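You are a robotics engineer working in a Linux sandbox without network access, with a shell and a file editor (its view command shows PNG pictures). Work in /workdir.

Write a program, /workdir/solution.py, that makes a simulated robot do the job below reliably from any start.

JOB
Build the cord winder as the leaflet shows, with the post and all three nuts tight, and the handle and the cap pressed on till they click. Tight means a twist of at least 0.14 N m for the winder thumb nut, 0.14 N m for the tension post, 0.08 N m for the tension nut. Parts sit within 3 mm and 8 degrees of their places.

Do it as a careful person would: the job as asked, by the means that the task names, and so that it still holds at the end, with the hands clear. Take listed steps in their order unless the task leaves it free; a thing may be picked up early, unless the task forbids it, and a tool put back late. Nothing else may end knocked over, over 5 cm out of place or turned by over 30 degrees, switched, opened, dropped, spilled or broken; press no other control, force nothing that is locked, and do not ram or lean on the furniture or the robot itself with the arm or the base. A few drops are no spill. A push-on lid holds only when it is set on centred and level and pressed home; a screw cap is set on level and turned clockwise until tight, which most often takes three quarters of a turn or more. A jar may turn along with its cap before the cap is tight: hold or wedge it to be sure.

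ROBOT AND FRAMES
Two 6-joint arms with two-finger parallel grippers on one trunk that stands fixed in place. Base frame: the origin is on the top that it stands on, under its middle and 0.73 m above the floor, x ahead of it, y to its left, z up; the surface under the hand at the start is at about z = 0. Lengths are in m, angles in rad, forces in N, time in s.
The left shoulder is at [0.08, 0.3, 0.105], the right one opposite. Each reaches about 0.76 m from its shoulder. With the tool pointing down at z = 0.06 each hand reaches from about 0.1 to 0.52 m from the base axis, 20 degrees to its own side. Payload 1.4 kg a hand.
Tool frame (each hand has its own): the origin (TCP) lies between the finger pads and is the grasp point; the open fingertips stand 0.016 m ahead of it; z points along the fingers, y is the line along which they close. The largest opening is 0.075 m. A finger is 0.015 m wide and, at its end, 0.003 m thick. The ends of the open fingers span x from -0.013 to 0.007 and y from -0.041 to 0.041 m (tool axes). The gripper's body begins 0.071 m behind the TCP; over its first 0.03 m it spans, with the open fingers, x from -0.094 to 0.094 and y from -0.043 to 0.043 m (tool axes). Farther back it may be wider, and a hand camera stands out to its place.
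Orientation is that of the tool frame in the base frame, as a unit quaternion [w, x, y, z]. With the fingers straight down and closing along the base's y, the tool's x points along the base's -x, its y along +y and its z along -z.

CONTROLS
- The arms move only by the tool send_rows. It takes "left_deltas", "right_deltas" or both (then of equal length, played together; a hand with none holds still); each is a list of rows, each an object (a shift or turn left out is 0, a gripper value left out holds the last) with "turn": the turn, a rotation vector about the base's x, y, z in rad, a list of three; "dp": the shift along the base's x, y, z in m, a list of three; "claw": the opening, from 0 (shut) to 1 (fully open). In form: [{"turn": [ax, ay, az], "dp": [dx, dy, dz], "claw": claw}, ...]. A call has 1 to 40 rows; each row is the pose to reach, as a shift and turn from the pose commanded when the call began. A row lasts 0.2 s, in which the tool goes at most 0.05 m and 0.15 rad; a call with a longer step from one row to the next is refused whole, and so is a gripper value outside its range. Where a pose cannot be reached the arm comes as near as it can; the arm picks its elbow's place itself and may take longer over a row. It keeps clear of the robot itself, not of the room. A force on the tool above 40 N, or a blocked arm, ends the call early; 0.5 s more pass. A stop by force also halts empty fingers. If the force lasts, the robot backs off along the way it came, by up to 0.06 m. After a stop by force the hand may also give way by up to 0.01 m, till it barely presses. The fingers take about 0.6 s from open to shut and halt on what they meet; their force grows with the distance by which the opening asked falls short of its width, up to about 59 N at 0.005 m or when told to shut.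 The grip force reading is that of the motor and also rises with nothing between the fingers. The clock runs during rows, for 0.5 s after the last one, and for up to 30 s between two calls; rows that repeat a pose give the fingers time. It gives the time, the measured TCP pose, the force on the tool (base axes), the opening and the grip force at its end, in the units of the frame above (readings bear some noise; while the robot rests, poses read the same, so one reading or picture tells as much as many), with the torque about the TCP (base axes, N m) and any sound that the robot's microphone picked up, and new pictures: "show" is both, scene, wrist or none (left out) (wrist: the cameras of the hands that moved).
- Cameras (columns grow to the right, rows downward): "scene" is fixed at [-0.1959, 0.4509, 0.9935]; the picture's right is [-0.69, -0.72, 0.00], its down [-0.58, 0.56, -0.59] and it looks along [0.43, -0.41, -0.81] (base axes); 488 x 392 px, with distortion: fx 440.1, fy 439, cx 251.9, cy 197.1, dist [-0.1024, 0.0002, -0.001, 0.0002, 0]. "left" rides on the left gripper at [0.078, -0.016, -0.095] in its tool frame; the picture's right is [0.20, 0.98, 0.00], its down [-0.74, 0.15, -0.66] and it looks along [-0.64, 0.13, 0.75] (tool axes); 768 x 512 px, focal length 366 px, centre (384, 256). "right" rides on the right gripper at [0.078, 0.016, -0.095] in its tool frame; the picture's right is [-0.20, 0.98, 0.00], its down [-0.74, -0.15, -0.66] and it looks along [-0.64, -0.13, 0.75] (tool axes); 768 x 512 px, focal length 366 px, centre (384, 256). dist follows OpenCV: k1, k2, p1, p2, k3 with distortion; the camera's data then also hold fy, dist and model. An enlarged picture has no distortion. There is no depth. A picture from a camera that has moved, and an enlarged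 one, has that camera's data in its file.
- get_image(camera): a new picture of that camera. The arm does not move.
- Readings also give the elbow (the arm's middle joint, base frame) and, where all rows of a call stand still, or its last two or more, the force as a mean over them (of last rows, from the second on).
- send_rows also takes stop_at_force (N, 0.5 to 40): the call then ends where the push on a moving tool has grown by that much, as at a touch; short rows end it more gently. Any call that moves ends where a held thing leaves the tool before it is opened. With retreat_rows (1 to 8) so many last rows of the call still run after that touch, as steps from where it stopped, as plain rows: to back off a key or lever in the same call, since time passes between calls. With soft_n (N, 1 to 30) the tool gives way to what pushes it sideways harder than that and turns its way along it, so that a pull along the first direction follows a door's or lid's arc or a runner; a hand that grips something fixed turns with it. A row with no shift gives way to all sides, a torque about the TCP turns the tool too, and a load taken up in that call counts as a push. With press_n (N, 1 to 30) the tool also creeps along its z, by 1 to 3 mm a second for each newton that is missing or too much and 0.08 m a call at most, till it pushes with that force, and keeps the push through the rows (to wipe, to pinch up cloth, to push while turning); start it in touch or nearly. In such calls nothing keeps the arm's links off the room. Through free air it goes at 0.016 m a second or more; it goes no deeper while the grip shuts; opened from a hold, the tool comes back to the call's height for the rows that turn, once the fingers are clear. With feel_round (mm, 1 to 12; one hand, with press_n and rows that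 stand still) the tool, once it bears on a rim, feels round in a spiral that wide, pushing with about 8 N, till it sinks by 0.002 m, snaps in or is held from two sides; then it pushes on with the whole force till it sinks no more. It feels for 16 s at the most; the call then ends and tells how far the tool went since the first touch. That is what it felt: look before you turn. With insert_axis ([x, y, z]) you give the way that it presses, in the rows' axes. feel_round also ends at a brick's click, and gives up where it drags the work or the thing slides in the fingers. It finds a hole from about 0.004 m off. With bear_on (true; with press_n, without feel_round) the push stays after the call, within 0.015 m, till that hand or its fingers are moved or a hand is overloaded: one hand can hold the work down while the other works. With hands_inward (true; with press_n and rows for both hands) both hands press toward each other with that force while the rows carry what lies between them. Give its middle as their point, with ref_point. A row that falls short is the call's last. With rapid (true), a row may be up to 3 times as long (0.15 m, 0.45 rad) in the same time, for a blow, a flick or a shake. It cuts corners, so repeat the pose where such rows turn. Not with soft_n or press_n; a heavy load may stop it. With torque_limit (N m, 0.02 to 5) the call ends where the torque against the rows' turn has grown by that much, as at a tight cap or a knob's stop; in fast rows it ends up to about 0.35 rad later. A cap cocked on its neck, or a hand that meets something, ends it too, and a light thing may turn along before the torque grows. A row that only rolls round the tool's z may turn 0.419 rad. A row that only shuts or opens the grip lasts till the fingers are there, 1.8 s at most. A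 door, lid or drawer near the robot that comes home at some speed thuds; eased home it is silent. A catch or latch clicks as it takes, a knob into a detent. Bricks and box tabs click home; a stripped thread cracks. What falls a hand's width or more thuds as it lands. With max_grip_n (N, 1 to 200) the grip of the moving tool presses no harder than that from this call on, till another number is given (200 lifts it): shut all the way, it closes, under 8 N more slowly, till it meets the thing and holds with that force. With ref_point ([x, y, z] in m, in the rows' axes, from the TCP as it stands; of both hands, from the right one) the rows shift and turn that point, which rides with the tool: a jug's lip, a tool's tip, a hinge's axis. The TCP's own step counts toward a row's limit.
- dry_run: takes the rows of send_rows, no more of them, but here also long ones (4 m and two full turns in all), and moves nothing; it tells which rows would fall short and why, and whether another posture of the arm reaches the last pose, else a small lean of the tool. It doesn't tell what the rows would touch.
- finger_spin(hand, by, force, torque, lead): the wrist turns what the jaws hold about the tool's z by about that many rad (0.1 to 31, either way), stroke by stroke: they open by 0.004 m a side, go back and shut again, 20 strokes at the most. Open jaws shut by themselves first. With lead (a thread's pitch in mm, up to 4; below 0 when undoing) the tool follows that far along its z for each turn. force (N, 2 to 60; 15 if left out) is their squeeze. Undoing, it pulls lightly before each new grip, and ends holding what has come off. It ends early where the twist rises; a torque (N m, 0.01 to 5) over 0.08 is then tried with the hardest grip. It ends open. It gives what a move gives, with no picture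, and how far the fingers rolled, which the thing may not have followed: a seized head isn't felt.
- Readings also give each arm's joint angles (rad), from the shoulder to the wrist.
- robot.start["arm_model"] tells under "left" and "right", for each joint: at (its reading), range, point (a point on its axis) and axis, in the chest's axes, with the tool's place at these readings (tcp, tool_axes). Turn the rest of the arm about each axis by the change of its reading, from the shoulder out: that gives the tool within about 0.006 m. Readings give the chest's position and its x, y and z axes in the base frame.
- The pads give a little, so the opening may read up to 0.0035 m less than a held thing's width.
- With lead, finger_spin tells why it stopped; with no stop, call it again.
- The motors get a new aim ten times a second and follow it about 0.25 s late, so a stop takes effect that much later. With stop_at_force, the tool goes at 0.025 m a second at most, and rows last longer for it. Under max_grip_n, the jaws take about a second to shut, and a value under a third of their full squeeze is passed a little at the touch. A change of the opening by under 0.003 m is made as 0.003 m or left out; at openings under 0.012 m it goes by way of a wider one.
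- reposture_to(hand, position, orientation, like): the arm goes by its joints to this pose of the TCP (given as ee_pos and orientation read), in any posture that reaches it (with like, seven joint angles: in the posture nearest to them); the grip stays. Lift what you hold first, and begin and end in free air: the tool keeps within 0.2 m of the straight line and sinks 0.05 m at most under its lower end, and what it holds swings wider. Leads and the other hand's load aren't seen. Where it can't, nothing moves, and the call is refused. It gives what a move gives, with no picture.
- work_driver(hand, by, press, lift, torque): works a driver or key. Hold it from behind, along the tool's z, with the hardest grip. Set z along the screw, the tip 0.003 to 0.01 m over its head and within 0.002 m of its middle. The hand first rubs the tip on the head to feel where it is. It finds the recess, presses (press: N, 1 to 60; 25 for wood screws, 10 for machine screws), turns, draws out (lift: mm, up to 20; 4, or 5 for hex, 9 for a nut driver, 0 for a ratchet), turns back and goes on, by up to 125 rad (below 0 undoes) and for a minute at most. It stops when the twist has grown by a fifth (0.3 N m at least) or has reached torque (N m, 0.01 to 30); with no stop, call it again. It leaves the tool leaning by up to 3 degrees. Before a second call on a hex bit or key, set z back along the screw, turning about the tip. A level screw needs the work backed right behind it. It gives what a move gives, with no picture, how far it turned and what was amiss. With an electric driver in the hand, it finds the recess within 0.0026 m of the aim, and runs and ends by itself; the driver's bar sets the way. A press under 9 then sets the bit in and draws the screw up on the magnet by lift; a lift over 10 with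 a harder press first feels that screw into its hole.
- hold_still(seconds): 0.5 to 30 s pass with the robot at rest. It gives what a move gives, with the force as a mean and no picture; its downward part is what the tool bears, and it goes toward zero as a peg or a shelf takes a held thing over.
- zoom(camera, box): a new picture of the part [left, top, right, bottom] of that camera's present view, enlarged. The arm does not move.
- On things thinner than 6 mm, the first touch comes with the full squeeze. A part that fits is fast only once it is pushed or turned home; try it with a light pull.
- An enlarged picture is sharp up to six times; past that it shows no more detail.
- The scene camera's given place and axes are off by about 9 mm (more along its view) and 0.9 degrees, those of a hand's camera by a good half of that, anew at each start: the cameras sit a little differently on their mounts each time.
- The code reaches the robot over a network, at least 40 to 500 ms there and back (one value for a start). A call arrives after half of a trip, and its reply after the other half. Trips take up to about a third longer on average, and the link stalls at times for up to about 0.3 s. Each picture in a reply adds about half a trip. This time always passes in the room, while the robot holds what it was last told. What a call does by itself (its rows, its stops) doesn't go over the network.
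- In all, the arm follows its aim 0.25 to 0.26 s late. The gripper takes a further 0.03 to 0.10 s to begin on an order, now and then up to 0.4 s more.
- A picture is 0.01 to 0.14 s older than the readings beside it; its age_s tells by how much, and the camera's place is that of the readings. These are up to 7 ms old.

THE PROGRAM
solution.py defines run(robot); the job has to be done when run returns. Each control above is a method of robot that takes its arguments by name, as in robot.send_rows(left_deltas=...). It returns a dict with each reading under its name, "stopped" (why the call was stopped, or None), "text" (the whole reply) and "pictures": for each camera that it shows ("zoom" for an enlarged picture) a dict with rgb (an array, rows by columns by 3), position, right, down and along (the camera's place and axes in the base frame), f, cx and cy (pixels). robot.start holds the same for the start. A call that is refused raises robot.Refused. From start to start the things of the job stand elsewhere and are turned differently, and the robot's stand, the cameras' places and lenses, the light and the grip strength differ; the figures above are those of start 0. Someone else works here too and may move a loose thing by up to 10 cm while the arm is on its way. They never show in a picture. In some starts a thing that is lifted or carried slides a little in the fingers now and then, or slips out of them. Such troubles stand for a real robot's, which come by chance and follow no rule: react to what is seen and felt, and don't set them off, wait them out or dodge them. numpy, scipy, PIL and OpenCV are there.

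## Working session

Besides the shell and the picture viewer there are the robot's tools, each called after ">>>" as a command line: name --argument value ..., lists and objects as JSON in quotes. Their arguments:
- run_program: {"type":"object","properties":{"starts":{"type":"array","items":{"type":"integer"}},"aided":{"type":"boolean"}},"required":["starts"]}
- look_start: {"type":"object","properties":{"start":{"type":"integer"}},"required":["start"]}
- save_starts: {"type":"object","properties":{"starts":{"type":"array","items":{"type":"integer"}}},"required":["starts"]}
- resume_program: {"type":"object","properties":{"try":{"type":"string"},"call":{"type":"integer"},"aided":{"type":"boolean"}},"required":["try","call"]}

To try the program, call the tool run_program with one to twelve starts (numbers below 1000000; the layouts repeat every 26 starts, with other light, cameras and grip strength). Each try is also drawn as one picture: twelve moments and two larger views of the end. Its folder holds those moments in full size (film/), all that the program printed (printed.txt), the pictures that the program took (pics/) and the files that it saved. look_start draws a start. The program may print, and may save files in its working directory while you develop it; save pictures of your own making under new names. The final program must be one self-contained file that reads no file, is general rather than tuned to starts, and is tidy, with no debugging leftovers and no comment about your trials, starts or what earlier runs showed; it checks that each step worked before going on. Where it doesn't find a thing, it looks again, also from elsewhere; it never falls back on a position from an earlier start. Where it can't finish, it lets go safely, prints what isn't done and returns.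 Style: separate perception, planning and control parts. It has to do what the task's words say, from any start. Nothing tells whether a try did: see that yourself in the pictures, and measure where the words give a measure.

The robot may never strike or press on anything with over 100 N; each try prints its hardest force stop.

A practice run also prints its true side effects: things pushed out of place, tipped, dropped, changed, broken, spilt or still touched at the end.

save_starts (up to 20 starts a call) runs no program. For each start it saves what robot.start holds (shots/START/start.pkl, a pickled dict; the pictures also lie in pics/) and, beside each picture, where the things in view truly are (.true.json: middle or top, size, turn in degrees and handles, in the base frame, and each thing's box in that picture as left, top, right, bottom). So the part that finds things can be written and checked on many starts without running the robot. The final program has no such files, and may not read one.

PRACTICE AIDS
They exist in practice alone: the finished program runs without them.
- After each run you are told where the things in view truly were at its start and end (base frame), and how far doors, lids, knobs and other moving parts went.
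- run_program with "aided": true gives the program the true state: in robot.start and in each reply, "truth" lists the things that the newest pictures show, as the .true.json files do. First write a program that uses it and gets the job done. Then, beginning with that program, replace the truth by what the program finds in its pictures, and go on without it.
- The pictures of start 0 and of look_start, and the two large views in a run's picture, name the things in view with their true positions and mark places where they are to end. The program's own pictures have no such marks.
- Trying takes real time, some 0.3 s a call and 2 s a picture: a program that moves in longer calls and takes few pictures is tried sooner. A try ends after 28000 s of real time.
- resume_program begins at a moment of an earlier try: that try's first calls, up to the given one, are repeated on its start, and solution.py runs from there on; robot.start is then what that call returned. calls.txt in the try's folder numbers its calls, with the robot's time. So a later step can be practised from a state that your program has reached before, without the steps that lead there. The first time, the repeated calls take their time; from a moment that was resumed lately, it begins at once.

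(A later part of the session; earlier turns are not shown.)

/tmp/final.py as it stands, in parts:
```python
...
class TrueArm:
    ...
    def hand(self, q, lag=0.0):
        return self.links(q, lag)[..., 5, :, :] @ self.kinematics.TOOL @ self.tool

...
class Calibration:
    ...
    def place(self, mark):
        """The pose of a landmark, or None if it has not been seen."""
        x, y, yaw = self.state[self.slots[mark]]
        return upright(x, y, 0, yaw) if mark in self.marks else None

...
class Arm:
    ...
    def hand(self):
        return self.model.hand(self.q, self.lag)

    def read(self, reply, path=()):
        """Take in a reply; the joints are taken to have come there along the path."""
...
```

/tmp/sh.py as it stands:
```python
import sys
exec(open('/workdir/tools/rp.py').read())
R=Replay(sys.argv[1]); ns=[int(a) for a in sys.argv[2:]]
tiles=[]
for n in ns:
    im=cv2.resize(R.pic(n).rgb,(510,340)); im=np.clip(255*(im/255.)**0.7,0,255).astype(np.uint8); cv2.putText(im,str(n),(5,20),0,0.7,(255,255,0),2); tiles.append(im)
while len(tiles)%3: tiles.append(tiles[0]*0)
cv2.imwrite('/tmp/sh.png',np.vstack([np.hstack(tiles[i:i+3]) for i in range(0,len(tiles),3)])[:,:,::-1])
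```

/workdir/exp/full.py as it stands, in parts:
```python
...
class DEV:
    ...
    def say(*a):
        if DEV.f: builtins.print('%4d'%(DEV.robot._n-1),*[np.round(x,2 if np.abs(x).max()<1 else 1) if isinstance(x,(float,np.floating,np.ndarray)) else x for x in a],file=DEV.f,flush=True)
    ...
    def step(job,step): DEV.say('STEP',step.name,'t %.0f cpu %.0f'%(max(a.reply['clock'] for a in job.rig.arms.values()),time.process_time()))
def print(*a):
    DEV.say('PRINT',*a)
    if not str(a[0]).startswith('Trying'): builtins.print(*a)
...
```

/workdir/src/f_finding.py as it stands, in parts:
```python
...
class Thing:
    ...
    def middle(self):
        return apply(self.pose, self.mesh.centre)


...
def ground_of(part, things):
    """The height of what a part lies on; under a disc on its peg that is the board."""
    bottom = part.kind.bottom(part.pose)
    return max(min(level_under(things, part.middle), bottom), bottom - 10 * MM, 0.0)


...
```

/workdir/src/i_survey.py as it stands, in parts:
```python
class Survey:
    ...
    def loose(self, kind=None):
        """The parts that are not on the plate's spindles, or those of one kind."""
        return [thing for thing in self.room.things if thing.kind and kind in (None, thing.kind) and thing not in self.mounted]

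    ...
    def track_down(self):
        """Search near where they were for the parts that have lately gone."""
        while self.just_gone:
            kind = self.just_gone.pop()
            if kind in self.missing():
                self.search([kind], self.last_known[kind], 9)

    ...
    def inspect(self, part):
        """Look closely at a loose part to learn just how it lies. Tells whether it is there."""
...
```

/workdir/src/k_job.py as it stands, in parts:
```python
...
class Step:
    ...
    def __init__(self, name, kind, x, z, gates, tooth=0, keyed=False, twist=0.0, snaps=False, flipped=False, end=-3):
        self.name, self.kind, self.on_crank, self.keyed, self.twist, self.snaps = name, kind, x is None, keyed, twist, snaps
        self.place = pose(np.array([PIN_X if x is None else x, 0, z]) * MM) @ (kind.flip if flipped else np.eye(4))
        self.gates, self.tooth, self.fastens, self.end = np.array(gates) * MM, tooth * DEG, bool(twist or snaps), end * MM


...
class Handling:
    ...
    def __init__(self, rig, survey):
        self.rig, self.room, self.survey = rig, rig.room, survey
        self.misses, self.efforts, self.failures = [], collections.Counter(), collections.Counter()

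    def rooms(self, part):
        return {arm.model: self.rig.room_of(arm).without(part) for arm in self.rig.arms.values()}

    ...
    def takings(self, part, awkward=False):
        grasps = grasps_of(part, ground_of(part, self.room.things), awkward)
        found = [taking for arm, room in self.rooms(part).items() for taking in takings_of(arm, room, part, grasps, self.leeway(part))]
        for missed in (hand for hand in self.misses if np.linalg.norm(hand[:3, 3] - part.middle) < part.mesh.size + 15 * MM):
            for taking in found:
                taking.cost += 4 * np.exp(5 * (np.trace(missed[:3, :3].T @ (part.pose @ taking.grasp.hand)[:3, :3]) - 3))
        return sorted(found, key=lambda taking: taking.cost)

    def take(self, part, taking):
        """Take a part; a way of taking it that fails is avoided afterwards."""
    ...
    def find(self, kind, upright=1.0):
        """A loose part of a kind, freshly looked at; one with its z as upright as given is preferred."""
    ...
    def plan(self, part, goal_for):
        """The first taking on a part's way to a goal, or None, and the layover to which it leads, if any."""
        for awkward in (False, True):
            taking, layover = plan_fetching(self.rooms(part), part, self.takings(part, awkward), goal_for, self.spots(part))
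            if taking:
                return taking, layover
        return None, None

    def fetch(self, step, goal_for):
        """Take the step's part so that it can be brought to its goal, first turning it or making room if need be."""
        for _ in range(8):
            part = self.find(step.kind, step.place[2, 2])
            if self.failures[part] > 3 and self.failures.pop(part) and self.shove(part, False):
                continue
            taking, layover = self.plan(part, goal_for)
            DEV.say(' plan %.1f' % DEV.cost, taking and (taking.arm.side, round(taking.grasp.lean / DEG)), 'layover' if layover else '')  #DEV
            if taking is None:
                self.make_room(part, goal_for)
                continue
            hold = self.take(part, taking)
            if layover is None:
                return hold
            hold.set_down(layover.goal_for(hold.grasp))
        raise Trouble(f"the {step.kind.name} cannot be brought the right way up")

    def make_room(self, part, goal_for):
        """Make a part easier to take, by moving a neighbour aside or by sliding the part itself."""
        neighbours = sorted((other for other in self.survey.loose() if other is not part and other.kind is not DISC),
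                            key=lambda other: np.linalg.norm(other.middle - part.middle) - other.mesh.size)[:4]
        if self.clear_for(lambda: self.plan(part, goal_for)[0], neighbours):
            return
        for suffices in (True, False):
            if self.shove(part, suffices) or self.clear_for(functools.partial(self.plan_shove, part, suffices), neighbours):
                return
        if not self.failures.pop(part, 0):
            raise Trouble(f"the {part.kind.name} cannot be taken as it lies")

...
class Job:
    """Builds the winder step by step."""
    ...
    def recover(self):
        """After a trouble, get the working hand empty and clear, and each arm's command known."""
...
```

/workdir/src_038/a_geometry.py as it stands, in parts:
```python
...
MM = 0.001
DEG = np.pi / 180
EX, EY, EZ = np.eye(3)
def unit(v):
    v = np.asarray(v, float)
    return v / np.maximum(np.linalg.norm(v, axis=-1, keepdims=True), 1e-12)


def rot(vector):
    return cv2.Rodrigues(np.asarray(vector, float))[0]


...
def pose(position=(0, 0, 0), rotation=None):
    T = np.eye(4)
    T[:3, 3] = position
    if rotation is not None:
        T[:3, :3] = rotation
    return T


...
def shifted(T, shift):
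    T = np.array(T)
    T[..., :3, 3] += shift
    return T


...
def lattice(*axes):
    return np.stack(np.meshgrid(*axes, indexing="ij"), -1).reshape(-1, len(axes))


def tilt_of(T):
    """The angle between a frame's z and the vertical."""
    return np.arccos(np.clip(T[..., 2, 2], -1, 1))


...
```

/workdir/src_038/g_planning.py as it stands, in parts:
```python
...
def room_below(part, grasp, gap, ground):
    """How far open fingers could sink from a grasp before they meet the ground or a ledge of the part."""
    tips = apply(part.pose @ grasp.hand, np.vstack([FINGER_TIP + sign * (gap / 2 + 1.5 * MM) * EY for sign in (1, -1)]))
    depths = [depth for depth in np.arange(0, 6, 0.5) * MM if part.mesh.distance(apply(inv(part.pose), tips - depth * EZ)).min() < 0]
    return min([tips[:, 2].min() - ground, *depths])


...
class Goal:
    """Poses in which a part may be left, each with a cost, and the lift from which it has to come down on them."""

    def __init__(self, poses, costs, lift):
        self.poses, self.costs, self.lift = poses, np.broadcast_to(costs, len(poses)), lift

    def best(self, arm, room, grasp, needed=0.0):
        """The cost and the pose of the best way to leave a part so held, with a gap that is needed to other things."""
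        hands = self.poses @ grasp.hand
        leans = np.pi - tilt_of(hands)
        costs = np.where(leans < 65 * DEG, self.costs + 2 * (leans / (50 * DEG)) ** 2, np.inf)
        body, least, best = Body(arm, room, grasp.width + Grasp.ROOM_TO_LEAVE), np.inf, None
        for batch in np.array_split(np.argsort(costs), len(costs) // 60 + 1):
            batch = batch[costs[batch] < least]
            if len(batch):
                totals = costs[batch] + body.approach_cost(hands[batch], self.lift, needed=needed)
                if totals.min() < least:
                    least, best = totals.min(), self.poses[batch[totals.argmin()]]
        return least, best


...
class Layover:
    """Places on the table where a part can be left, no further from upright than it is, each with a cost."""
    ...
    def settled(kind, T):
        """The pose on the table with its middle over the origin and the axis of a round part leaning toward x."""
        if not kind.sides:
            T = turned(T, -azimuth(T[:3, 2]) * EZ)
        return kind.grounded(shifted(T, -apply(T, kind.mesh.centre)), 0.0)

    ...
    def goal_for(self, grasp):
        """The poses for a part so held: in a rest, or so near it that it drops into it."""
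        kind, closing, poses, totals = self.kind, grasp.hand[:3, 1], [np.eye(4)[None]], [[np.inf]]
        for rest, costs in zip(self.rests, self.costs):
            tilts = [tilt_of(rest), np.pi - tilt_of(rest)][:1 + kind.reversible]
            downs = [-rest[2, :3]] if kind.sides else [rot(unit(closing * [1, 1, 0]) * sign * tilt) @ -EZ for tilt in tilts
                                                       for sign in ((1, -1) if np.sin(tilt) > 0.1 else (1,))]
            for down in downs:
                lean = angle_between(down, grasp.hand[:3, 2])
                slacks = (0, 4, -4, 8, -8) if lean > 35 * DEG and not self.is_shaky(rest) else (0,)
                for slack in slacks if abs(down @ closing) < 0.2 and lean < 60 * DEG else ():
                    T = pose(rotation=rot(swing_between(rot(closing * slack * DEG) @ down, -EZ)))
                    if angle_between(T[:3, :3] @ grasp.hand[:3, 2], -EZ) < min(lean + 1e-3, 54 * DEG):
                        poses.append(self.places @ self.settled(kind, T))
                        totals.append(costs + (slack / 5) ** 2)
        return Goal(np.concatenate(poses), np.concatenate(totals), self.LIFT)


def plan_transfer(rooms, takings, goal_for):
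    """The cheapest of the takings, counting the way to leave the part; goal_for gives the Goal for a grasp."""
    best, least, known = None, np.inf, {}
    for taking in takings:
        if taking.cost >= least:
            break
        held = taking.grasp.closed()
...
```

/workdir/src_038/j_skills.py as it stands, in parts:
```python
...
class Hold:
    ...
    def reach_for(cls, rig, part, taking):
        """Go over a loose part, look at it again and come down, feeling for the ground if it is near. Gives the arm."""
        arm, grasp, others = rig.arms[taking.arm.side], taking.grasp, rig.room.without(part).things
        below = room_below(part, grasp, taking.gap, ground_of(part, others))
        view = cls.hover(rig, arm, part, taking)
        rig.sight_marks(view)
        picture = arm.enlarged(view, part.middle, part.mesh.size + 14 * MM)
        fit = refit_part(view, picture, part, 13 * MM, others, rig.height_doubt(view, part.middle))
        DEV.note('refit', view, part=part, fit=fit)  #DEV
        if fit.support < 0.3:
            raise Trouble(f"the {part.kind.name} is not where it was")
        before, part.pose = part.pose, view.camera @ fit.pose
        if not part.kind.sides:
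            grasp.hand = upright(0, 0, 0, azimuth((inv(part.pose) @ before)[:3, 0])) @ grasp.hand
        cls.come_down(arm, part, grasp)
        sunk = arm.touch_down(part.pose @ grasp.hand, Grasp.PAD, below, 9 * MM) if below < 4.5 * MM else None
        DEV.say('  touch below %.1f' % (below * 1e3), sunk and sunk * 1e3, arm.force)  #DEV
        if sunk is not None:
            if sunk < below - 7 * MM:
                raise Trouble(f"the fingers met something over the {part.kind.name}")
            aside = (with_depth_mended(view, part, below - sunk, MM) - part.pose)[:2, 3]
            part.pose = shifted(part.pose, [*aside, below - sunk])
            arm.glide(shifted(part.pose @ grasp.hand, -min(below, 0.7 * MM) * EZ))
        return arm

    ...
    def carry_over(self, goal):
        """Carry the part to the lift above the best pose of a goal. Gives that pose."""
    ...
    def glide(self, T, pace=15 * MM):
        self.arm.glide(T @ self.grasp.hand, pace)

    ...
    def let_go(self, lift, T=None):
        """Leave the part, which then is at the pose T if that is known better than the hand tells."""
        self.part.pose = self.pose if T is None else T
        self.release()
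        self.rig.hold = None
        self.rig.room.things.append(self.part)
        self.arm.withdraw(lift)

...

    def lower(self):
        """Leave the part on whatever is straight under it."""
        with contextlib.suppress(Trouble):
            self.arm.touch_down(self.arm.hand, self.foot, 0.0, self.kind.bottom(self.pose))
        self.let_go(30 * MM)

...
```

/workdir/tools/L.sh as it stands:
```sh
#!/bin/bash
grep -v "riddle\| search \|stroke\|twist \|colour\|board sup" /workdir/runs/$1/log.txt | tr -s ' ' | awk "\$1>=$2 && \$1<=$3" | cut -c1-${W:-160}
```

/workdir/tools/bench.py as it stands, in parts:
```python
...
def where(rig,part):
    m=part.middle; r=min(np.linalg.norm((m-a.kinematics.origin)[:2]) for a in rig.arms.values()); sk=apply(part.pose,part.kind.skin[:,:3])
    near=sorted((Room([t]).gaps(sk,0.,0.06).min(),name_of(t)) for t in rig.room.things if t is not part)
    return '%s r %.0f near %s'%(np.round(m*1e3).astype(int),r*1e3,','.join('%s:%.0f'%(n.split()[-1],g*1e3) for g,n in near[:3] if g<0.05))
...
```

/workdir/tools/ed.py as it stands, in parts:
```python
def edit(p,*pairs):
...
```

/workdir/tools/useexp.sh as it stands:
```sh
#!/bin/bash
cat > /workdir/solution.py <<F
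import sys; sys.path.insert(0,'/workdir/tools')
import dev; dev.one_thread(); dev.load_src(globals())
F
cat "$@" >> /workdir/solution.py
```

```bash
cd /workdir; cat > /tmp/e.py <<'E'
exec(open('/workdir/tools/ed.py').read())
edit('j_skills.py',
('''        below = room_below(part, grasp, taking.gap, ground_of(part, others))
''','''        ground = ground_of(part, others)
        below, flat = room_below(part, grasp, taking.gap, ground), part.middle[2] < ground + 3.5 * MM
'''),
('''            arm.glide(shifted(part.pose @ grasp.hand, -min(below, 0.7 * MM) * EZ))
''','''            grasp.hand = shifted(grasp.hand, -flat * below * part.pose[2, :3])
            arm.glide(shifted(part.pose @ grasp.hand, -min(below, 0.7 * MM) * EZ))
'''),
('''    def lower(self):
''','''    def topple(self, goal):
        """Let a disc go on its edge, so that it comes to lie on its other side."""
        self.glide(self.carry_over(goal))
        lying = Layover.settled(self.kind, self.origin @ self.kind.flip)
        self.let_go(goal.lift, shifted(lying, self.pose[:3, 3] * [1, 1, 0]))

    def lower(self):
'''))
edit('g_planning.py',
('''        return Goal(np.concatenate(poses), np.concatenate(totals), self.LIFT)
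''','''        return Goal(np.concatenate(poses), np.concatenate(totals), self.LIFT)

    def toppling_for(self, grasp):
        """The poses, on or just over the table, in which a disc so held is tilted past its balance."""
        closing, tilt = unit(grasp.hand[:3, 1] * [1, 1, 0]), (96 if grasp.lean < np.pi / 2 else 69) * DEG
        ways = lattice([tilt, -tilt], np.arange(2, 60, 8) * MM)
        poses = [shifted(self.places @ self.settled(self.kind, pose(rotation=rot(closing * turn))), rise * EZ) for turn, rise in ways]
        return Goal(np.concatenate(poses), np.add.outer(100 * ways[:, 1], self.costs[0]).ravel(), self.LIFT, 72 * DEG)
'''),
('''    def __init__(self, poses, costs, lift):
        self.poses, self.costs, self.lift = poses, np.broadcast_to(costs, len(poses)), lift
''','''    def __init__(self, poses, costs, lift, most_lean=65 * DEG):
        self.poses, self.costs, self.lift, self.most_lean = poses, np.broadcast_to(costs, len(poses)), lift, most_lean
'''),
('np.where(leans < 65 * DEG,','np.where(leans < self.most_lean,'))
edit('k_job.py',
('''            taking, layover = self.plan(part, goal_for)
''','''            if step.kind is DISC and part.pose[2, 2] * step.place[2, 2] < -0.5 and self.turn_over(part):
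                continue
            taking, layover = self.plan(part, goal_for)
'''),
('''    def make_room(self, part, goal_for):
''','''    def turn_over(self, disc):
        """Turn a disc over on the table. Tells whether there was a way to."""
        spots = self.spots(disc)
        layover = Layover(disc, spots)
        taking = spots and plan_transfer(self.rooms(disc), self.takings(disc), layover.toppling_for)[1]
        if taking:
            DEV.say(' turn over', taking.arm.side, round(taking.grasp.lean / DEG))  #DEV
            hold = self.take(disc, taking)
            hold.topple(layover.toppling_for(hold.grasp))
        return bool(taking)

    def make_room(self, part, goal_for):
'''))
E
python /tmp/e.py; cat > exp/disc.py <<'E'
def _build(self):
    H,rig=self.handling,self.rig
    P=lambda *a:(DEV.say(*a),builtins.print(DEV.robot._n,*a))
    for k in range(7):
        try:
            self.recover()
            if k==0: part=H.find(DISC,1.0)
            else:
                for _ in range(3):
                    self.survey.track_down()
                    part=min(self.survey.loose(DISC),key=lambda p:p.middle[2])
                    if self.survey.inspect(part): break
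            P('disc',np.round(part.middle*1e3),round(tilt_of(part.pose)/DEG),[(t['centre'],180-t['tilt']) for t in rig.working.reply['truth'] if 'disc' in t['name']])
            if k<6: P(H.turn_over(part))
        except Trouble as t:
            P('trouble',t); rig.troubled=True
Job.build=_build
E
tools/useexp.sh exp/full.py exp/disc.py; python -c "exec(open('/workdir/solution.py').read())"; grep -n "def shifted" -A6 src/a_geometry.py; grep -n "def lattice" -A4 src/a_geometry.py
```

```text
82:def shifted(T, shift):
83-    T = np.array(T)
84-    T[..., :3, 3] += shift
85-    return T
86-
87-
88-def turned(T, vector, about=None):
130:def lattice(*axes):
131-    return np.stack(np.meshgrid(*axes, indexing="ij"), -1).reshape(-1, len(axes))
132-
133-
134-def tilt_of(T):
```

>>> run_program --starts '[254,243]' --aided true

```text
start 254: the program ran to its end; ended at 278 s after 109 calls; force stops 0; side effects: cw rack is still touched; picture: runs/041_start254/film.png
truly, at the start (base frame, m): crank wheel middle [0.372, 0.167, 0.031], turned -137.0 degrees; idler gear middle [0.185, -0.26, 0.01], turned 12.0 degrees; reel pinion middle [0.158, 0.192, 0.035], turned 54.0 degrees; drive flange middle [0.25, -0.103, 0.006], turned 143.0 degrees; reel core middle [0.179, -0.104, 0.022], turned -54.0 degrees; top flange middle [0.422, -0.312, 0.006], turned -82.0 degrees; cord guide middle [0.307, -0.539, 0.041], turned -66.0 degrees; winder thumb nut middle [0.206, -0.44, 0.019], turned -150.0 degrees; idler cap middle [0.218, 0.119, 0.006], turned 172.0 degrees; crank handle middle [0.424, -0.101, 0.009], turned -175.0 degrees; winder thumb nut middle [0.456, -0.239, 0.007], turned 4.0 degrees; tension post middle [0.361, -0.539, 0.013], turned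 28.0 degrees; tension nut middle [0.402, -0.57, 0.007], turned -138.0 degrees; cord winder leaflet middle [0.61, -0.099, 0.133], turned -90.0 degrees; winder parts board middle [0.208, -0.502, 0.013], turned -66.0 degrees; cord cone middle [0.65, -0.48, 0.083], turned -90.0 degrees
truly, at the end (base frame, m): crank wheel middle [0.372, 0.167, 0.031], turned -137.0 degrees; idler gear middle [0.185, -0.26, 0.01], turned 12.0 degrees; drive flange middle [0.25, -0.103, 0.006], turned 143.0 degrees; reel core middle [0.179, -0.104, 0.022], turned -54.0 degrees; top flange middle [0.422, -0.312, 0.006], turned -82.0 degrees; tension disc middle [0.15, -0.471, 0.02], turned -66.0 degrees; tension disc middle [0.176, -0.53, 0.023], turned -66.0 degrees; cord guide middle [0.307, -0.539, 0.041], turned -66.0 degrees; winder thumb nut middle [0.206, -0.44, 0.019], turned -150.0 degrees; idler cap middle [0.218, 0.119, 0.006], turned 172.0 degrees; crank handle middle [0.424, -0.101, 0.009], turned -175.0 degrees; winder thumb nut middle [0.456, -0.239, 0.007], turned 4.0 degrees; tension post middle [0.361, -0.539, 0.013], turned 28.0 degrees; tension nut middle [0.402, -0.57, 0.007], turned -138.0 degrees; winder parts board middle [0.208, -0.502, 0.013], turned -66.0 degrees
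104 disc [ 132. -473.   20.] 1 []
Traceback (most recent call last):
  File "/workdir/src/j_skills.py", line 18, in take
    arm = cls.reach_for(rig, part, taking)
  File "/workdir/src/j_skills.py", line 64, in reach_for
    grasp.hand = shifted(grasp.hand, -flat * below * part.pose[2, :3])
                                     ^^^^^
TypeError: The numpy boolean negative, the `-` operator, is not supported, use the `~` operator or the logical_not function instead.
cpu 38 mem 227

start 243: the program ran to its end; ended at 273 s after 128 calls; force stops 0; side effects: cw rack is still touched; picture: runs/041_start243/film.png
truly, at the start (base frame, m): crank wheel middle [0.323, 0.26, 0.031], turned -113.0 degrees; idler gear middle [0.167, 0.113, 0.01], turned -22.0 degrees; reel pinion middle [0.108, -0.06, 0.035], turned -118.0 degrees; drive flange middle [0.167, -0.236, 0.006], turned -87.0 degrees; top flange middle [0.481, -0.416, 0.006], turned -31.0 degrees; tension disc middle [0.211, -0.384, 0.02], turned -95.0 degrees; tension disc middle [0.205, -0.449, 0.023], turned -95.0 degrees; cord guide middle [0.314, -0.521, 0.041], turned -95.0 degrees; winder thumb nut middle [0.263, -0.549, 0.007], turned -175.0 degrees; idler cap middle [0.277, 0.147, 0.006], turned 147.0 degrees; crank handle middle [0.329, 0.111, 0.009], turned 13.0 degrees; winder thumb nut middle [0.347, -0.092, 0.007], turned -128.0 degrees; tension post middle [0.356, -0.132, 0.009], turned 37.0 degrees; tension nut middle [0.281, -0.146, 0.021], turned -95.0 degrees; cord winder leaflet middle [0.551, -0.123, 0.133], turned -92.0 degrees; winder parts board middle [0.247, -0.44, 0.013], turned -95.0 degrees
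truly, at the end (base frame, m): crank wheel middle [0.323, 0.26, 0.031], turned -113.0 degrees; reel pinion middle [0.108, -0.06, 0.035], turned -118.0 degrees; drive flange middle [0.167, -0.236, 0.006], turned -87.0 degrees; reel core middle [0.198, -0.578, 0.017], turned 83.0 degrees; top flange middle [0.481, -0.416, 0.006], turned -31.0 degrees; tension disc middle [0.211, -0.384, 0.02], turned -95.0 degrees; tension disc middle [0.205, -0.449, 0.023], turned -95.0 degrees; tension spring middle [0.177, -0.153, 0.007], turned -23.0 degrees; cord guide middle [0.314, -0.521, 0.041], turned -95.0 degrees; winder thumb nut middle [0.263, -0.549, 0.007], turned -175.0 degrees; crank handle middle [0.329, 0.111, 0.009], turned 13.0 degrees; winder thumb nut middle [0.347, -0.092, 0.007], turned -128.0 degrees; tension post middle [0.356, -0.132, 0.009], turned 37.0 degrees; tension nut middle [0.281, -0.146, 0.021], turned -95.0 degrees; winder parts board middle [0.247, -0.44, 0.013], turned -95.0 degrees; cord cone middle [0.6, -0.43, 0.083], turned -90.0 degrees
121 disc [ 219. -382.   20.] 0 [([0.211, -0.384, 0.02], 0), ([0.205, -0.449, 0.023], 180)]
Traceback (most recent call last):
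  File "/workdir/src/j_skills.py", line 18, in take
    arm = cls.reach_for(rig, part, taking)
  File "/workdir/src/j_skills.py", line 64, in reach_for
    grasp.hand = shifted(grasp.hand, -flat * below * part.pose[2, :3])
                                     ^^^^^
TypeError: The numpy boolean negative, the `-` operator, is not supported, use the `~` operator or the logical_not function instead.
cpu 40 mem 223
```

```bash
cd /workdir; sed -i 's/-flat \* below \* part.pose/-below * flat * part.pose/' src/j_skills.py; python -c "exec(open('/workdir/solution.py').read())"; grep -n "DEGENERATE =" src/*.py
```

```text
src/h_control.py:16:DEGENERATE = (ArithmeticError, IndexError, ValueError, QhullError, cv2.error)
```

>>> run_program --starts '[254,243]' --aided true

```text
start 254: the program ran to its end; ended at 563 s after 232 calls; force stops 0; side effects: none; picture: runs/042_start254/film.png
truly, at the start (base frame, m): crank wheel middle [0.372, 0.167, 0.031], turned -137.0 degrees; idler gear middle [0.185, -0.26, 0.01], turned 12.0 degrees; reel pinion middle [0.158, 0.192, 0.035], turned 54.0 degrees; drive flange middle [0.25, -0.103, 0.006], turned 143.0 degrees; reel core middle [0.179, -0.104, 0.022], turned -54.0 degrees; top flange middle [0.422, -0.312, 0.006], turned -82.0 degrees; cord guide middle [0.307, -0.539, 0.041], turned -66.0 degrees; winder thumb nut middle [0.206, -0.44, 0.019], turned -150.0 degrees; idler cap middle [0.218, 0.119, 0.006], turned 172.0 degrees; crank handle middle [0.424, -0.101, 0.009], turned -175.0 degrees; winder thumb nut middle [0.456, -0.239, 0.007], turned 4.0 degrees; tension post middle [0.361, -0.539, 0.013], turned 28.0 degrees; tension nut middle [0.402, -0.57, 0.007], turned -138.0 degrees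; cord winder leaflet middle [0.61, -0.099, 0.133], turned -90.0 degrees; winder parts board middle [0.208, -0.502, 0.013], turned -66.0 degrees; cord cone middle [0.65, -0.48, 0.083], turned -90.0 degrees
truly, at the end (base frame, m): idler gear middle [0.185, -0.26, 0.01], turned 12.0 degrees; drive flange middle [0.25, -0.103, 0.006], turned 143.0 degrees; reel core middle [0.179, -0.104, 0.022], turned -54.0 degrees; top flange middle [0.422, -0.312, 0.006], turned -82.0 degrees; tension disc middle [0.148, 0.034, 0.002], turned -164.0 degrees; tension disc middle [0.176, -0.53, 0.023], turned -66.0 degrees; tension spring middle [0.244, -0.597, 0.007], turned -99.0 degrees; cord guide middle [0.307, -0.539, 0.041], turned -66.0 degrees; winder thumb nut middle [0.206, -0.44, 0.019], turned -150.0 degrees; idler cap middle [0.218, 0.119, 0.006], turned 172.0 degrees; crank handle middle [0.424, -0.101, 0.009], turned -175.0 degrees; winder thumb nut middle [0.456, -0.239, 0.007], turned 4.0 degrees; tension post middle [0.361, -0.539, 0.013], turned 28.0 degrees; tension nut middle [0.402, -0.57, 0.007], turned -138.0 degrees; winder parts board middle [0.208, -0.502, 0.013], turned -66.0 degrees
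121 disc [ 131. -473.   20.] 0 []
137 True
143 disc [155.  50.   3.] 180 [([0.151, 0.051, 0.002], 180)]
157 True
160 disc [134.  69.   2.] 0 []
170 trouble the right arm was stopped: stopped in row 8 (right hand): the held thing left the tool; the commanded pose is now the measured one
183 disc [168.  33.   3.] 180 [([0.164, 0.035, 0.002], 180)]
199 True
202 disc [135.  69.   2.] 0 [([0.13, 0.07, 0.002], 0), ([0.176, -0.53, 0.023], 180)]
205 trouble the tension disc is not where it was
214 disc [105. 157.   3.] 0 [([0.095, 0.157, 0.002], 0), ([0.176, -0.53, 0.023], 180)]
229 True
232 disc [151.  32.   3.] 180 [([0.148, 0.034, 0.002], 180), ([0.176, -0.53, 0.023], 180)]
Not done: reel pinion, idler gear, crank wheel, crank handle, idler cap, thumb nut on the crank wheel, drive flange, reel core, top flange, thumb nut on the reel, tension post, lower tension disc, upper tension disc, tension spring, cord guide, tension nut
cpu 49 mem 226

start 243: the program ran to its end; ended at 477 s after 208 calls; force stops 0; side effects: none; picture: runs/042_start243/film.png
truly, at the start (base frame, m): crank wheel middle [0.323, 0.26, 0.031], turned -113.0 degrees; idler gear middle [0.167, 0.113, 0.01], turned -22.0 degrees; reel pinion middle [0.108, -0.06, 0.035], turned -118.0 degrees; drive flange middle [0.167, -0.236, 0.006], turned -87.0 degrees; top flange middle [0.481, -0.416, 0.006], turned -31.0 degrees; tension disc middle [0.211, -0.384, 0.02], turned -95.0 degrees; tension disc middle [0.205, -0.449, 0.023], turned -95.0 degrees; cord guide middle [0.314, -0.521, 0.041], turned -95.0 degrees; winder thumb nut middle [0.263, -0.549, 0.007], turned -175.0 degrees; idler cap middle [0.277, 0.147, 0.006], turned 147.0 degrees; crank handle middle [0.329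, 0.111, 0.009], turned 13.0 degrees; winder thumb nut middle [0.347, -0.092, 0.007], turned -128.0 degrees; tension post middle [0.356, -0.132, 0.009], turned 37.0 degrees; tension nut middle [0.281, -0.146, 0.021], turned -95.0 degrees; cord winder leaflet middle [0.551, -0.123, 0.133], turned -92.0 degrees; winder parts board middle [0.247, -0.44, 0.013], turned -95.0 degrees
truly, at the end (base frame, m): crank wheel middle [0.323, 0.26, 0.031], turned -113.0 degrees; reel pinion middle [0.108, -0.06, 0.035], turned -118.0 degrees; drive flange middle [0.167, -0.236, 0.006], turned -87.0 degrees; reel core middle [0.198, -0.578, 0.017], turned 83.0 degrees; top flange middle [0.481, -0.416, 0.006], turned -31.0 degrees; tension disc middle [0.313, 0.402, 0.002], turned -46.0 degrees; tension disc middle [0.205, -0.449, 0.023], turned -95.0 degrees; cord guide middle [0.314, -0.521, 0.041], turned -95.0 degrees; winder thumb nut middle [0.263, -0.549, 0.007], turned -175.0 degrees; crank handle middle [0.329, 0.111, 0.009], turned 13.0 degrees; winder thumb nut middle [0.347, -0.092, 0.007], turned -128.0 degrees; tension post middle [0.356, -0.132, 0.009], turned 37.0 degrees; tension nut middle [0.281, -0.146, 0.021], turned -95.0 degrees; winder parts board middle [0.247, -0.44, 0.013], turned -95.0 degrees; cord winder leaflet middle [0.551, -0.123, 0.133], turned -92.0 degrees; cord cone middle [0.6, -0.43, 0.083], turned -90.0 degrees
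116 disc [ 219. -382.   20.] 1 [([0.211, -0.384, 0.02], 0), ([0.205, -0.449, 0.023], 180)]
131 True
134 disc [113.  48.   3.] 180 [([0.113, 0.047, 0.002], 180), ([0.205, -0.449, 0.023], 180)]
152 True
155 disc [309. 406.   2.] 0 []
163 trouble the left arm was stopped: stopped in row 1 (left hand): the held thing left the tool; the commanded pose is now the measured one
164 trouble the left arm was stopped: stopped in row 1 (left hand): the held thing left the tool; the commanded pose is now the measured one
174 disc [321. 397.   2.] 0 [([0.327, 0.392, 0.002], 0), ([0.205, -0.449, 0.023], 180)]
188 True
191 disc [307. 406.   3.] 180 [([0.314, 0.402, 0.002], 180), ([0.205, -0.449, 0.023], 180)]
205 True
208 disc [307. 406.   2.] 0 [([0.313, 0.402, 0.002], 0), ([0.205, -0.449, 0.023], 180)]
Not done: reel pinion, idler gear, crank wheel, crank handle, idler cap, thumb nut on the crank wheel, drive flange, reel core, top flange, thumb nut on the reel, tension post, lower tension disc, upper tension disc, tension spring, cord guide, tension nut
cpu 42 mem 242
```

```bash
cd /workdir; tools/useexp.sh exp/full.py; tools/L.sh 038_start243 270 700 | grep -v "riddle\|search\|calib\|mark" | cut -c1-170 | head -75
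```

```text
 270 inspect crank handle right [ 256.8 -498. 44.3] 69/z12/0.29/1.00 72/z16/0.29/1.21 107/z11/0.26/1.36 107/z11/0.26/1.36 116/z12/0.17/2.02 none
 274 inspect crank handle right [ 256.8 -498. 44.3] 126/z13/0.30/1.00 128/z11/0.28/1.61 59/z17/0.29/1.88 90/z12/0.26/2.15 70/z12/0.13/4.57 none
 277 inspect crank handle right [ 256.8 -498. 44.3] 2/z14/0.38/1.00 14/z15/0.35/0.41 92/z21/0.33/0.03 17/z15/0.30/-3.78 90/z12/0.25/-4.45 lead 0.11
 280 inspect crank handle right [ 254.3 -515.8 32. ] 12/z10/0.39/1.00 13/z11/0.37/0.66 48/z15/0.33/0.00 90/z11/0.31/-1.24 90/z11/0.31/-1.24 lead 0.22
 280 plan 3.0 ('right', 8) 
 283 refit sup 0.30 [ 8.6 -7.6 4.6] doubt 1.3
 286 touch below 17.2 None [ 0.8 -0.3 1.1]
 287 closed gap 0.0 of 18.8 [ 0.3 -0.61 0.55] [ 0.8 -0.3 0.5]
 287 PRINT Trying again, as the fingers did not close on the crank handle
 293 inspect crank handle right [ 266.5 -522.9 30.1] 67/z12/0.35/1.00 53/z10/0.25/-3.03 131/z10/0.25/-3.15 90/z12/0.23/-3.85 90/z12/0.23/-3.85 lead 0.01
 296 inspect crank handle right [ 258.6 -516.4 26.4] 112/z12/0.38/1.00 128/z14/0.33/-0.01 69/z12/0.32/-0.19 34/z11/0.32/-0.21 94/z13/0.28/-1.12 lead 0.00
 299 inspect crank handle right [ 266.7 -505.8 26.4] 24/z12/0.39/1.00 159/z10/0.33/-0.20 90/z12/0.32/-0.61 158/z12/0.30/-1.86 104/z8/0.27/-2.92 lead 0.10
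 302 inspect crank handle right [ 262.2 -496. 31.3] 123/z15/0.26/1.00 90/z12/0.25/1.09 148/z6/0.25/1.14 126/z11/0.24/1.41 34/z11/0.25/1.44 lead 0.10
 316 found crank handle [ 265.5 -503.4 50.8] tilt 2 sup 0.54 vis 1.00 [0.93 0.28 0.07] rest
 319 inspect crank handle right [ 265.5 -503.4 50.8] 110/z12/0.36/1.00 42/z12/0.32/-0.26 146/z20/0.32/-0.37 140/z14/0.31/-0.83 138/z14/0.31/-1.12 lead 0.01
 322 inspect crank handle right [ 285.9 -507.7 26.1] 92/z21/0.50/1.00 92/z21/0.50/1.00 89/z19/0.45/0.44 0/z12/0.14/-2.07 lead 0.01
 325 inspect crank handle right [ 298.5 -521.9 31.3] 143/z23/0.34/1.00 143/z21/0.31/-3.50 0/z12/0.24/-9.74 90/z27/0.18/-14.91 90/z27/0.18/-14.91 lead 0.01
 328 inspect crank handle right [ 298.5 -521.9 31.3] 64/z16/0.34/1.00 59/z9/0.33/-0.25 116/z13/0.30/-2.04 125/z12/0.27/-5.09 124/z13/0.26/-5.94 lead 0.01
 340 found crank handle [ 265.5 -503.5 50.4] tilt 2 sup 0.56 vis 1.00 [0.93 0.31 0.07] rest
 343 inspect crank handle right [ 265.5 -503.5 50.4] 46/z17/0.39/1.00 76/z19/0.33/0.00 108/z21/0.32/-0.57 112/z14/0.31/-1.04 112/z14/0.31/-1.04 lead 0.12
 346 inspect crank handle right [ 259.9 -526.9 35.5] 71/z9/0.33/1.00 71/z9/0.33/1.00 112/z7/0.32/3.63 70/z15/0.29/62.33 90/z12/0.24/65.45 lead 0.12
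 350 inspect crank handle right [ 259.9 -526.9 35.5] 65/z15/0.36/1.00 0/z12/0.30/-1.69 109/z12/0.25/-2.96 35/z18/0.27/-2.99 130/z20/0.23/-4.09 lead 0.11
 353 inspect crank handle right [ 259.9 -526.9 35.5] 65/z14/0.38/1.00 0/z12/0.30/-1.07 36/z19/0.29/-1.27 90/z12/0.22/-2.18 131/z21/0.25/-2.43 lead 0.10
 357 found reel core [ 322.5 -431.3 39.8] tilt 82 sup 0.75 vis 0.71 [0.99 0.24 0. ] rest
 367 found crank handle [ 265.6 -504.3 50.1] tilt 2 sup 0.55 vis 1.00 [0.93 0.29 0.03] rest
 370 inspect crank handle right [ 265.6 -504.3 50.1] 74/z17/0.32/1.00 113/z12/0.29/1.53 113/z12/0.29/1.53 88/z15/0.30/1.65 109/z20/0.28/2.15 none
 373 inspect crank handle right [ 265.6 -504.3 50.1] 90/z16/0.30/1.00 117/z10/0.28/1.12 73/z17/0.28/1.24 73/z17/0.28/1.24 135/z11/0.29/1.42 none
 377 inspect crank handle right [ 265.6 -504.3 50.1] 117/z11/0.23/1.00 70/z12/0.26/1.15 74/z4/0.22/1.68 104/z17/0.22/1.76 68/z12/0.14/1.81 none
 380 inspect crank handle right [ 265.6 -504.3 50.1] 123/z12/0.34/1.00 127/z12/0.30/-2.93 90/z0/0.22/-3.78 90/z0/0.22/-3.78 51/z9/0.29/-5.03 lead 0.01
 393 found crank handle [ 264.8 -503.8 50.6] tilt 3 sup 0.55 vis 1.00 [0.93 0.29 0.07] rest
 396 inspect crank handle right [ 264.8 -503.8 50.6] 46/z17/0.39/1.00 71/z16/0.33/-0.31 113/z13/0.30/-1.74 113/z13/0.30/-1.74 108/z18/0.29/-2.23 lead 0.12
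 396 plan 4.1 ('right', 9) 
 399 refit sup 0.28 [ -2.7 1.8 -13.8] doubt 1.5
 399 PRINT Trying again, as the crank handle is not where it was
 405 inspect crank handle right [ 259.4 -526.9 35.3] 90/z-0/0.33/1.00 90/z-0/0.33/1.00 90/z-0/0.31/-26.47 109/z13/0.30/-55.32 66/z11/0.29/-138.81 lead 0.06
 408 inspect crank handle right [ 249.9 -542.9 9.4] 2/z8/0.41/1.00 18/z8/0.30/-1.99 36/z9/0.30/-2.05 162/z9/0.27/-2.71 19/z15/0.30/-2.75 lead 0.07
 411 inspect crank handle right [ 246.7 -537.6 26.2] 0/z12/0.32/1.00 43/z3/0.31/1.71 142/z1/0.21/7.27 152/z-2/0.19/9.76 90/z-0/0.10/10.00 lead 0.07
 414 inspect crank handle right [ 246.7 -537.6 26.2] 90/z-0/0.15/1.00 90/z-0/0.15/1.00 134/z-1/0.17/1.15 90/z-0/0.14/1.20 73/z-0/0.10/1.86 lead 0.07
 414 plan 3.0 ('right', 8) 
 417 refit sup 0.11 [ 9. -2.1 -0.6] doubt 1.3
 417 PRINT Trying again, as the crank handle is not where it was
 423 inspect crank handle right [ 246.7 -537.6 26.2] 169/z6/0.30/1.00 42/z3/0.28/2.95 0/z12/0.28/3.10 136/z4/0.24/3.61 90/z0/0.15/3.94 none
 426 inspect crank handle right [ 246.7 -537.6 26.2] 0/z12/0.31/1.00 45/z0/0.28/1.33 70/z0/0.26/1.50 90/z0/0.25/1.74 90/z0/0.25/1.74 none
 430 inspect crank handle right [ 246.7 -537.6 26.2] 90/z-0/0.22/1.00 34/z8/0.17/2.90 144/z10/0.17/2.92 43/z9/0.17/2.97 77/z16/0.16/3.38 none
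 433 inspect crank handle right [ 246.7 -537.6 26.2] 68/z-0/0.27/1.00 111/z-0/0.29/1.11 27/z8/0.26/1.45 101/z10/0.22/1.63 90/z-0/0.18/1.74 none
 444 found crank handle [ 261. -498.8 39.9] tilt 11 sup 0.44 vis 1.00 [0.93 0.45 0.1 ] rest
 448 inspect crank handle right [ 261. -498.8 39.9] 149/z22/0.40/1.00 93/z13/0.34/0.17 149/z22/0.24/-1.37 31/z21/0.24/-1.40 37/z21/0.22/-1.71 lead 0.01
 451 inspect crank handle right [ 282.5 -502.3 40.9] 86/z20/0.42/1.00 14/z15/0.42/0.56 3/z14/0.39/0.35 15/z14/0.38/0.31 17/z14/0.36/0.19 lead 0.00
 454 inspect crank handle right [ 303.9 -529.6 30. ] 90/z12/0.26/1.00 129/z14/0.28/1.22 91/z16/0.28/1.47 91/z16/0.28/1.47 72/z13/0.30/1.62 lead 0.00
 457 inspect crank handle right [ 303.9 -529.6 30. ] 90/z12/0.41/1.00 129/z13/0.32/-0.17 90/z12/0.27/-0.63 90/z12/0.27/-0.63 136/z14/0.27/-1.12 lead 0.00
 468 found crank handle [ 265.2 -503.9 50.8] tilt 3 sup 0.54 vis 1.00 [0.93 0.33 0.06] rest
 471 inspect crank handle right [ 265.2 -503.9 50.8] 46/z17/0.39/1.00 71/z15/0.32/-1.55 109/z18/0.29/-2.91 88/z14/0.30/-3.12 135/z14/0.29/-4.91 lead 0.12
 474 inspect crank handle right [ 259.5 -526.9 35.6] 65/z15/0.36/1.00 65/z15/0.36/1.00 115/z6/0.31/-0.49 52/z9/0.26/-2.77 70/z14/0.28/-2.93 lead 0.11
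 478 inspect crank handle right [ 259.5 -526.9 35.6] 65/z13/0.37/1.00 0/z12/0.32/-0.62 36/z18/0.30/-1.27 0/z12/0.30/-1.38 90/z12/0.23/-2.50 lead 0.11
 481 inspect crank handle right [ 259.5 -526.9 35.6] 0/z12/0.31/1.00 0/z12/0.31/1.23 36/z19/0.28/2.14 90/z12/0.22/2.95 131/z21/0.25/3.41 lead 0.11
 493 found crank handle [ 265. -503.8 50.6] tilt 3 sup 0.54 vis 1.00 [0.93 0.3 0.03] rest
 496 inspect crank handle right [ 265. -503.8 50.6] 46/z17/0.37/1.00 112/z13/0.31/-1.80 112/z13/0.31/-1.80 88/z15/0.31/-2.29 70/z15/0.31/-3.51 lead 0.10
 499 inspect crank handle right [ 259.4 -526.8 35.5] 70/z11/0.34/1.00 70/z11/0.34/1.00 112/z11/0.31/-1.41 70/z13/0.29/-6.12 90/z12/0.23/-7.62 lead 0.09
 503 inspect crank handle right [ 259.4 -526.8 35.5] 0/z12/0.31/1.00 35/z17/0.29/1.99 109/z13/0.25/2.25 110/z11/0.24/2.56 149/z12/0.26/2.64 lead 0.09
 506 inspect crank handle right [ 259.4 -526.8 35.5] 65/z15/0.38/1.00 0/z12/0.30/-1.16 35/z18/0.30/-1.27 109/z13/0.27/-1.45 130/z21/0.25/-2.44 lead 0.09
 518 found crank handle [ 264.7 -503.6 49.9] tilt 3 sup 0.56 vis 1.00 [0.93 0.31 0.06] rest
 521 inspect crank handle right [ 264.7 -503.6 49.9] 46/z17/0.39/1.00 73/z20/0.32/-1.04 113/z14/0.30/-2.03 113/z14/0.30/-2.03 108/z18/0.30/-2.05 lead 0.12
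 524 inspect crank handle right [ 259.3 -527.1 35.2] 65/z15/0.35/1.00 65/z15/0.35/1.00 110/z12/0.29/-1.67 70/z15/0.29/-3.99 90/z12/0.24/-4.29 lead 0.11
 528 inspect crank handle right [ 259.3 -527.1 35.2] 64/z15/0.37/1.00 0/z12/0.32/-0.47 0/z12/0.31/-0.88 32/z10/0.30/-1.20 128/z20/0.26/-2.23 lead 0.11
 531 inspect crank handle right [ 259.3 -527.1 35.2] 0/z12/0.30/1.00 32/z12/0.28/1.78 109/z13/0.24/2.15 90/z12/0.22/2.27 149/z12/0.24/2.78 lead 0.11
 531 PRINT Trying again, as the crank handle cannot be found
 548 found crank handle [ 265.1 -503.6 50.1] tilt 3 sup 0.56 vis 1.00 [0.93 0.3 0.07] rest
 551 inspect crank handle right [ 265.1 -503.6 50.1] 121/z9/0.38/1.00 46/z18/0.40/0.37 76/z19/0.32/-0.39 89/z16/0.30/-1.07 90/z0/0.22/-1.17 lead 0.01
 554 inspect crank handle right [ 262.5 -502.2 25.2] 34/z9/0.30/1.00 0/z12/0.30/1.11 77/z18/0.29/1.26 142/z11/0.27/1.59 132/z10/0.26/1.68 lead 0.01
 558 inspect crank handle right [ 262.5 -502.2 25.2] 70/z10/0.41/1.00 0/z12/0.31/-0.48 90/z12/0.24/-1.09 132/z13/0.25/-1.31 180/z12/0.20/-1.66 lead 0.00
 562 inspect crank handle right [ 263.4 -516.1 23.6] 68/z20/0.39/1.00 0/z12/0.35/0.35 109/z19/0.31/-1.00 66/z18/0.31/-1.07 66/z18/0.31/-1.07 lead 0.09
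 562 plan 6.6 ('right', 44) 
 565 refit sup 0.23 [ 6.1 1.1 -9.2] doubt 1.3
 565 PRINT Trying again, as the crank handle is not where it was
 571 inspect crank handle right [ 262. -506.4 34.5] 98/z11/0.41/1.00 98/z11/0.41/1.00 14/z14/0.38/0.36 3/z13/0.38/0.31 47/z18/0.36/0.15 lead 0.01
```

```bash
cd /workdir; grep -E "found (crank handle|reel core)|gone|aside" runs/038_start243/log.txt | cut -c1-130 | head -30; python /tmp/sh.py 038_start243 270 277 316 322 357 367; sed -n '/    def bears_out/,/    def [a-z]*(/p;/^class Poll/,$p' src/f_scanning.py
```

```text
  80   found reel core [ 211.2 -576.1   16.5] tilt 90 sup 0.76 vis 1.00 [0.77 1.   0.  ] rest
 110   found crank handle [ 256.8 -498.    44.3] tilt 18 sup 0.48 vis 1.00 [0.93 0.42 0.  ] lean
 132  aside tension nut right 0
 316   found crank handle [ 265.5 -503.4   50.8] tilt 2 sup 0.54 vis 1.00 [0.93 0.28 0.07] rest
 340   found crank handle [ 265.5 -503.5   50.4] tilt 2 sup 0.56 vis 1.00 [0.93 0.31 0.07] rest
 357   found reel core [ 322.5 -431.3   39.8] tilt 82 sup 0.75 vis 0.71 [0.99 0.24 0.  ] rest
 367   found crank handle [ 265.6 -504.3   50.1] tilt 2 sup 0.55 vis 1.00 [0.93 0.29 0.03] rest
 393   found crank handle [ 264.8 -503.8   50.6] tilt 3 sup 0.55 vis 1.00 [0.93 0.29 0.07] rest
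 444   found crank handle [ 261.  -498.8   39.9] tilt 11 sup 0.44 vis 1.00 [0.93 0.45 0.1 ] rest
 468   found crank handle [ 265.2 -503.9   50.8] tilt 3 sup 0.54 vis 1.00 [0.93 0.33 0.06] rest
 493   found crank handle [ 265.  -503.8   50.6] tilt 3 sup 0.54 vis 1.00 [0.93 0.3  0.03] rest
 518   found crank handle [ 264.7 -503.6   49.9] tilt 3 sup 0.56 vis 1.00 [0.93 0.31 0.06] rest
 548   found crank handle [ 265.1 -503.6   50.1] tilt 3 sup 0.56 vis 1.00 [0.93 0.3  0.07] rest
 663   found crank handle [327.5 116.8   9.4] tilt 90 sup 0.63 vis 1.00 [0.98 1.   0.  ] rest
    def bears_out(self, part, support):
        """Whether a fitted part fills a patch of its own colour that ends at its outline and is strange enough."""
        inside, scale = self.outline(part.mesh, part.pose) & ~self.hand, self.scale(part.middle)
        around = grown(inside, 4 + 5 * MM * scale) & ~grown(inside, 2 + 1.5 * MM * scale)
        coloured = self.coloured(part.kind)
        if not inside.any():
            return False
        DEV.share = np.array([coloured[inside].mean(), self.strange[inside].mean(), (coloured & ~self.known)[around].mean()])  #DEV
        needed = (0.15 if support > 0.5 else 0.3) if part.kind in (HANDLE, CORE, POST) else 0.55
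        needed = max(needed * (1 - self.blind[inside].mean()), 0.15)
        filled = coloured[inside].mean() > (0.1 if support > 0.7 else 0.4)
        return filled and self.strange[inside].mean() > needed and (coloured & ~self.known)[around].mean() < 0.3


def blobs_of(mask):
    """The connected patches of a mask, the largest first."""
    count, labels, stats, _ = cv2.connectedComponentsWithStats(mask.astype(np.uint8))
    return [labels == i for i in sorted(range(1, count), key=lambda i: -stats[i, cv2.CC_STAT_AREA])[:30]]


def tabletop_of(bare):
    """The cells of the search grid that lie on the table, from those that were seen bare."""
    patches = blobs_of(grown(grown(bare, -2), 2))
    return grown(hull_of(np.any([patch for patch in patches if patch.sum() > 0.2 * patches[0].sum()], axis=0)), -2)


def possible_cones(stand, bare, tabletop):
    """The foremost places beside the leaflet at which cones of cord may stand, as the table was not seen bare there."""
    covered = (ndimage.distance_transform_edt(~bare) * SEARCH_GRID.pitch > 27 * MM) & grown(tabletop, 30)
    cones = []
    for x in np.r_[-625:-264:25, 265:720:25]:
        points = apply(stand, lattice([0], np.arange(-15, 110, 5), x + np.array([0, -5, 5, -10, 10]))[:, ::-1] * MM)
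        cones += [upright(*point[:2]) for point in points[covered[SEARCH_GRID.index(points)]][:1]]
    return cones


def likely_parts(view, picture, leads, things, guesses):
    """The parts of the leads' kinds that fit an enlarged picture, and their supports, the likeliest first."""
    fits = [(fit, kind) for kind, point in leads.items()
            for fit in search_part(view, picture, kind, point, 9 * MM + 0.4 * kind.mesh.size, things, guesses)[:1]
            if fit.support > kind.clarity + 0.05 * (guesses is leaning_guesses) and fit.visible > 0.7]
    fits.sort(key=lambda item: -item[0].evidence)
    fits = [(fit, kind) for fit, kind in fits if fit.support > fits[0][0].support - 0.1]
    DEV.fits = {kind: fit for fit, kind in fits}  #DEV
    return [(Thing(kind.mesh, view.camera @ fit.pose, kind), fit.support) for fit, kind in fits]


class Poll:
class Poll:
    """How a part lies, as several views tell it."""
    """How a part lies, as several views tell it."""


    def __init__(self, kind):
    def __init__(self, kind):
        self.kind, self.votes = kind, []
        self.kind, self.votes = kind, []


    def alike(self, a, b):
    def alike(self, a, b):
        agreement = a[:3, 2] @ b[:3, 2]
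        return (abs(agreement) if self.kind.reversible else agreement) > 0.95 and (self.kind is not CRANK or a[:3, 0] @ b[:3, 0] > 0.95)

    def add(self, view, fits, weight):
        fresh = []
        for fit in fits:
            T = view.camera @ fit.pose
            if fit.support > 0.33 and not any(self.alike(T, other) for other, _ in fresh):
                fresh.append((T, weight * (fit.support - 0.27) * max(fit.evidence, 0) / max(fits[0].evidence, 1e-9)))
        self.votes += fresh

    def result(self):
        """The likeliest pose, and by how much it leads."""
        totals = [sum(weight for other, weight in self.votes if self.alike(T, other)) + 1e-3 * own for T, own in self.votes]
        best = self.votes[int(np.argmax(totals))][0]
        rivals = [total for (T, _), total in zip(self.votes, totals) if not self.alike(T, best)]
        return best @ self.kind.flip if self.kind.reversible and best[2, 2] < 0 else best, max(totals) - max(rivals, default=0.0)
```

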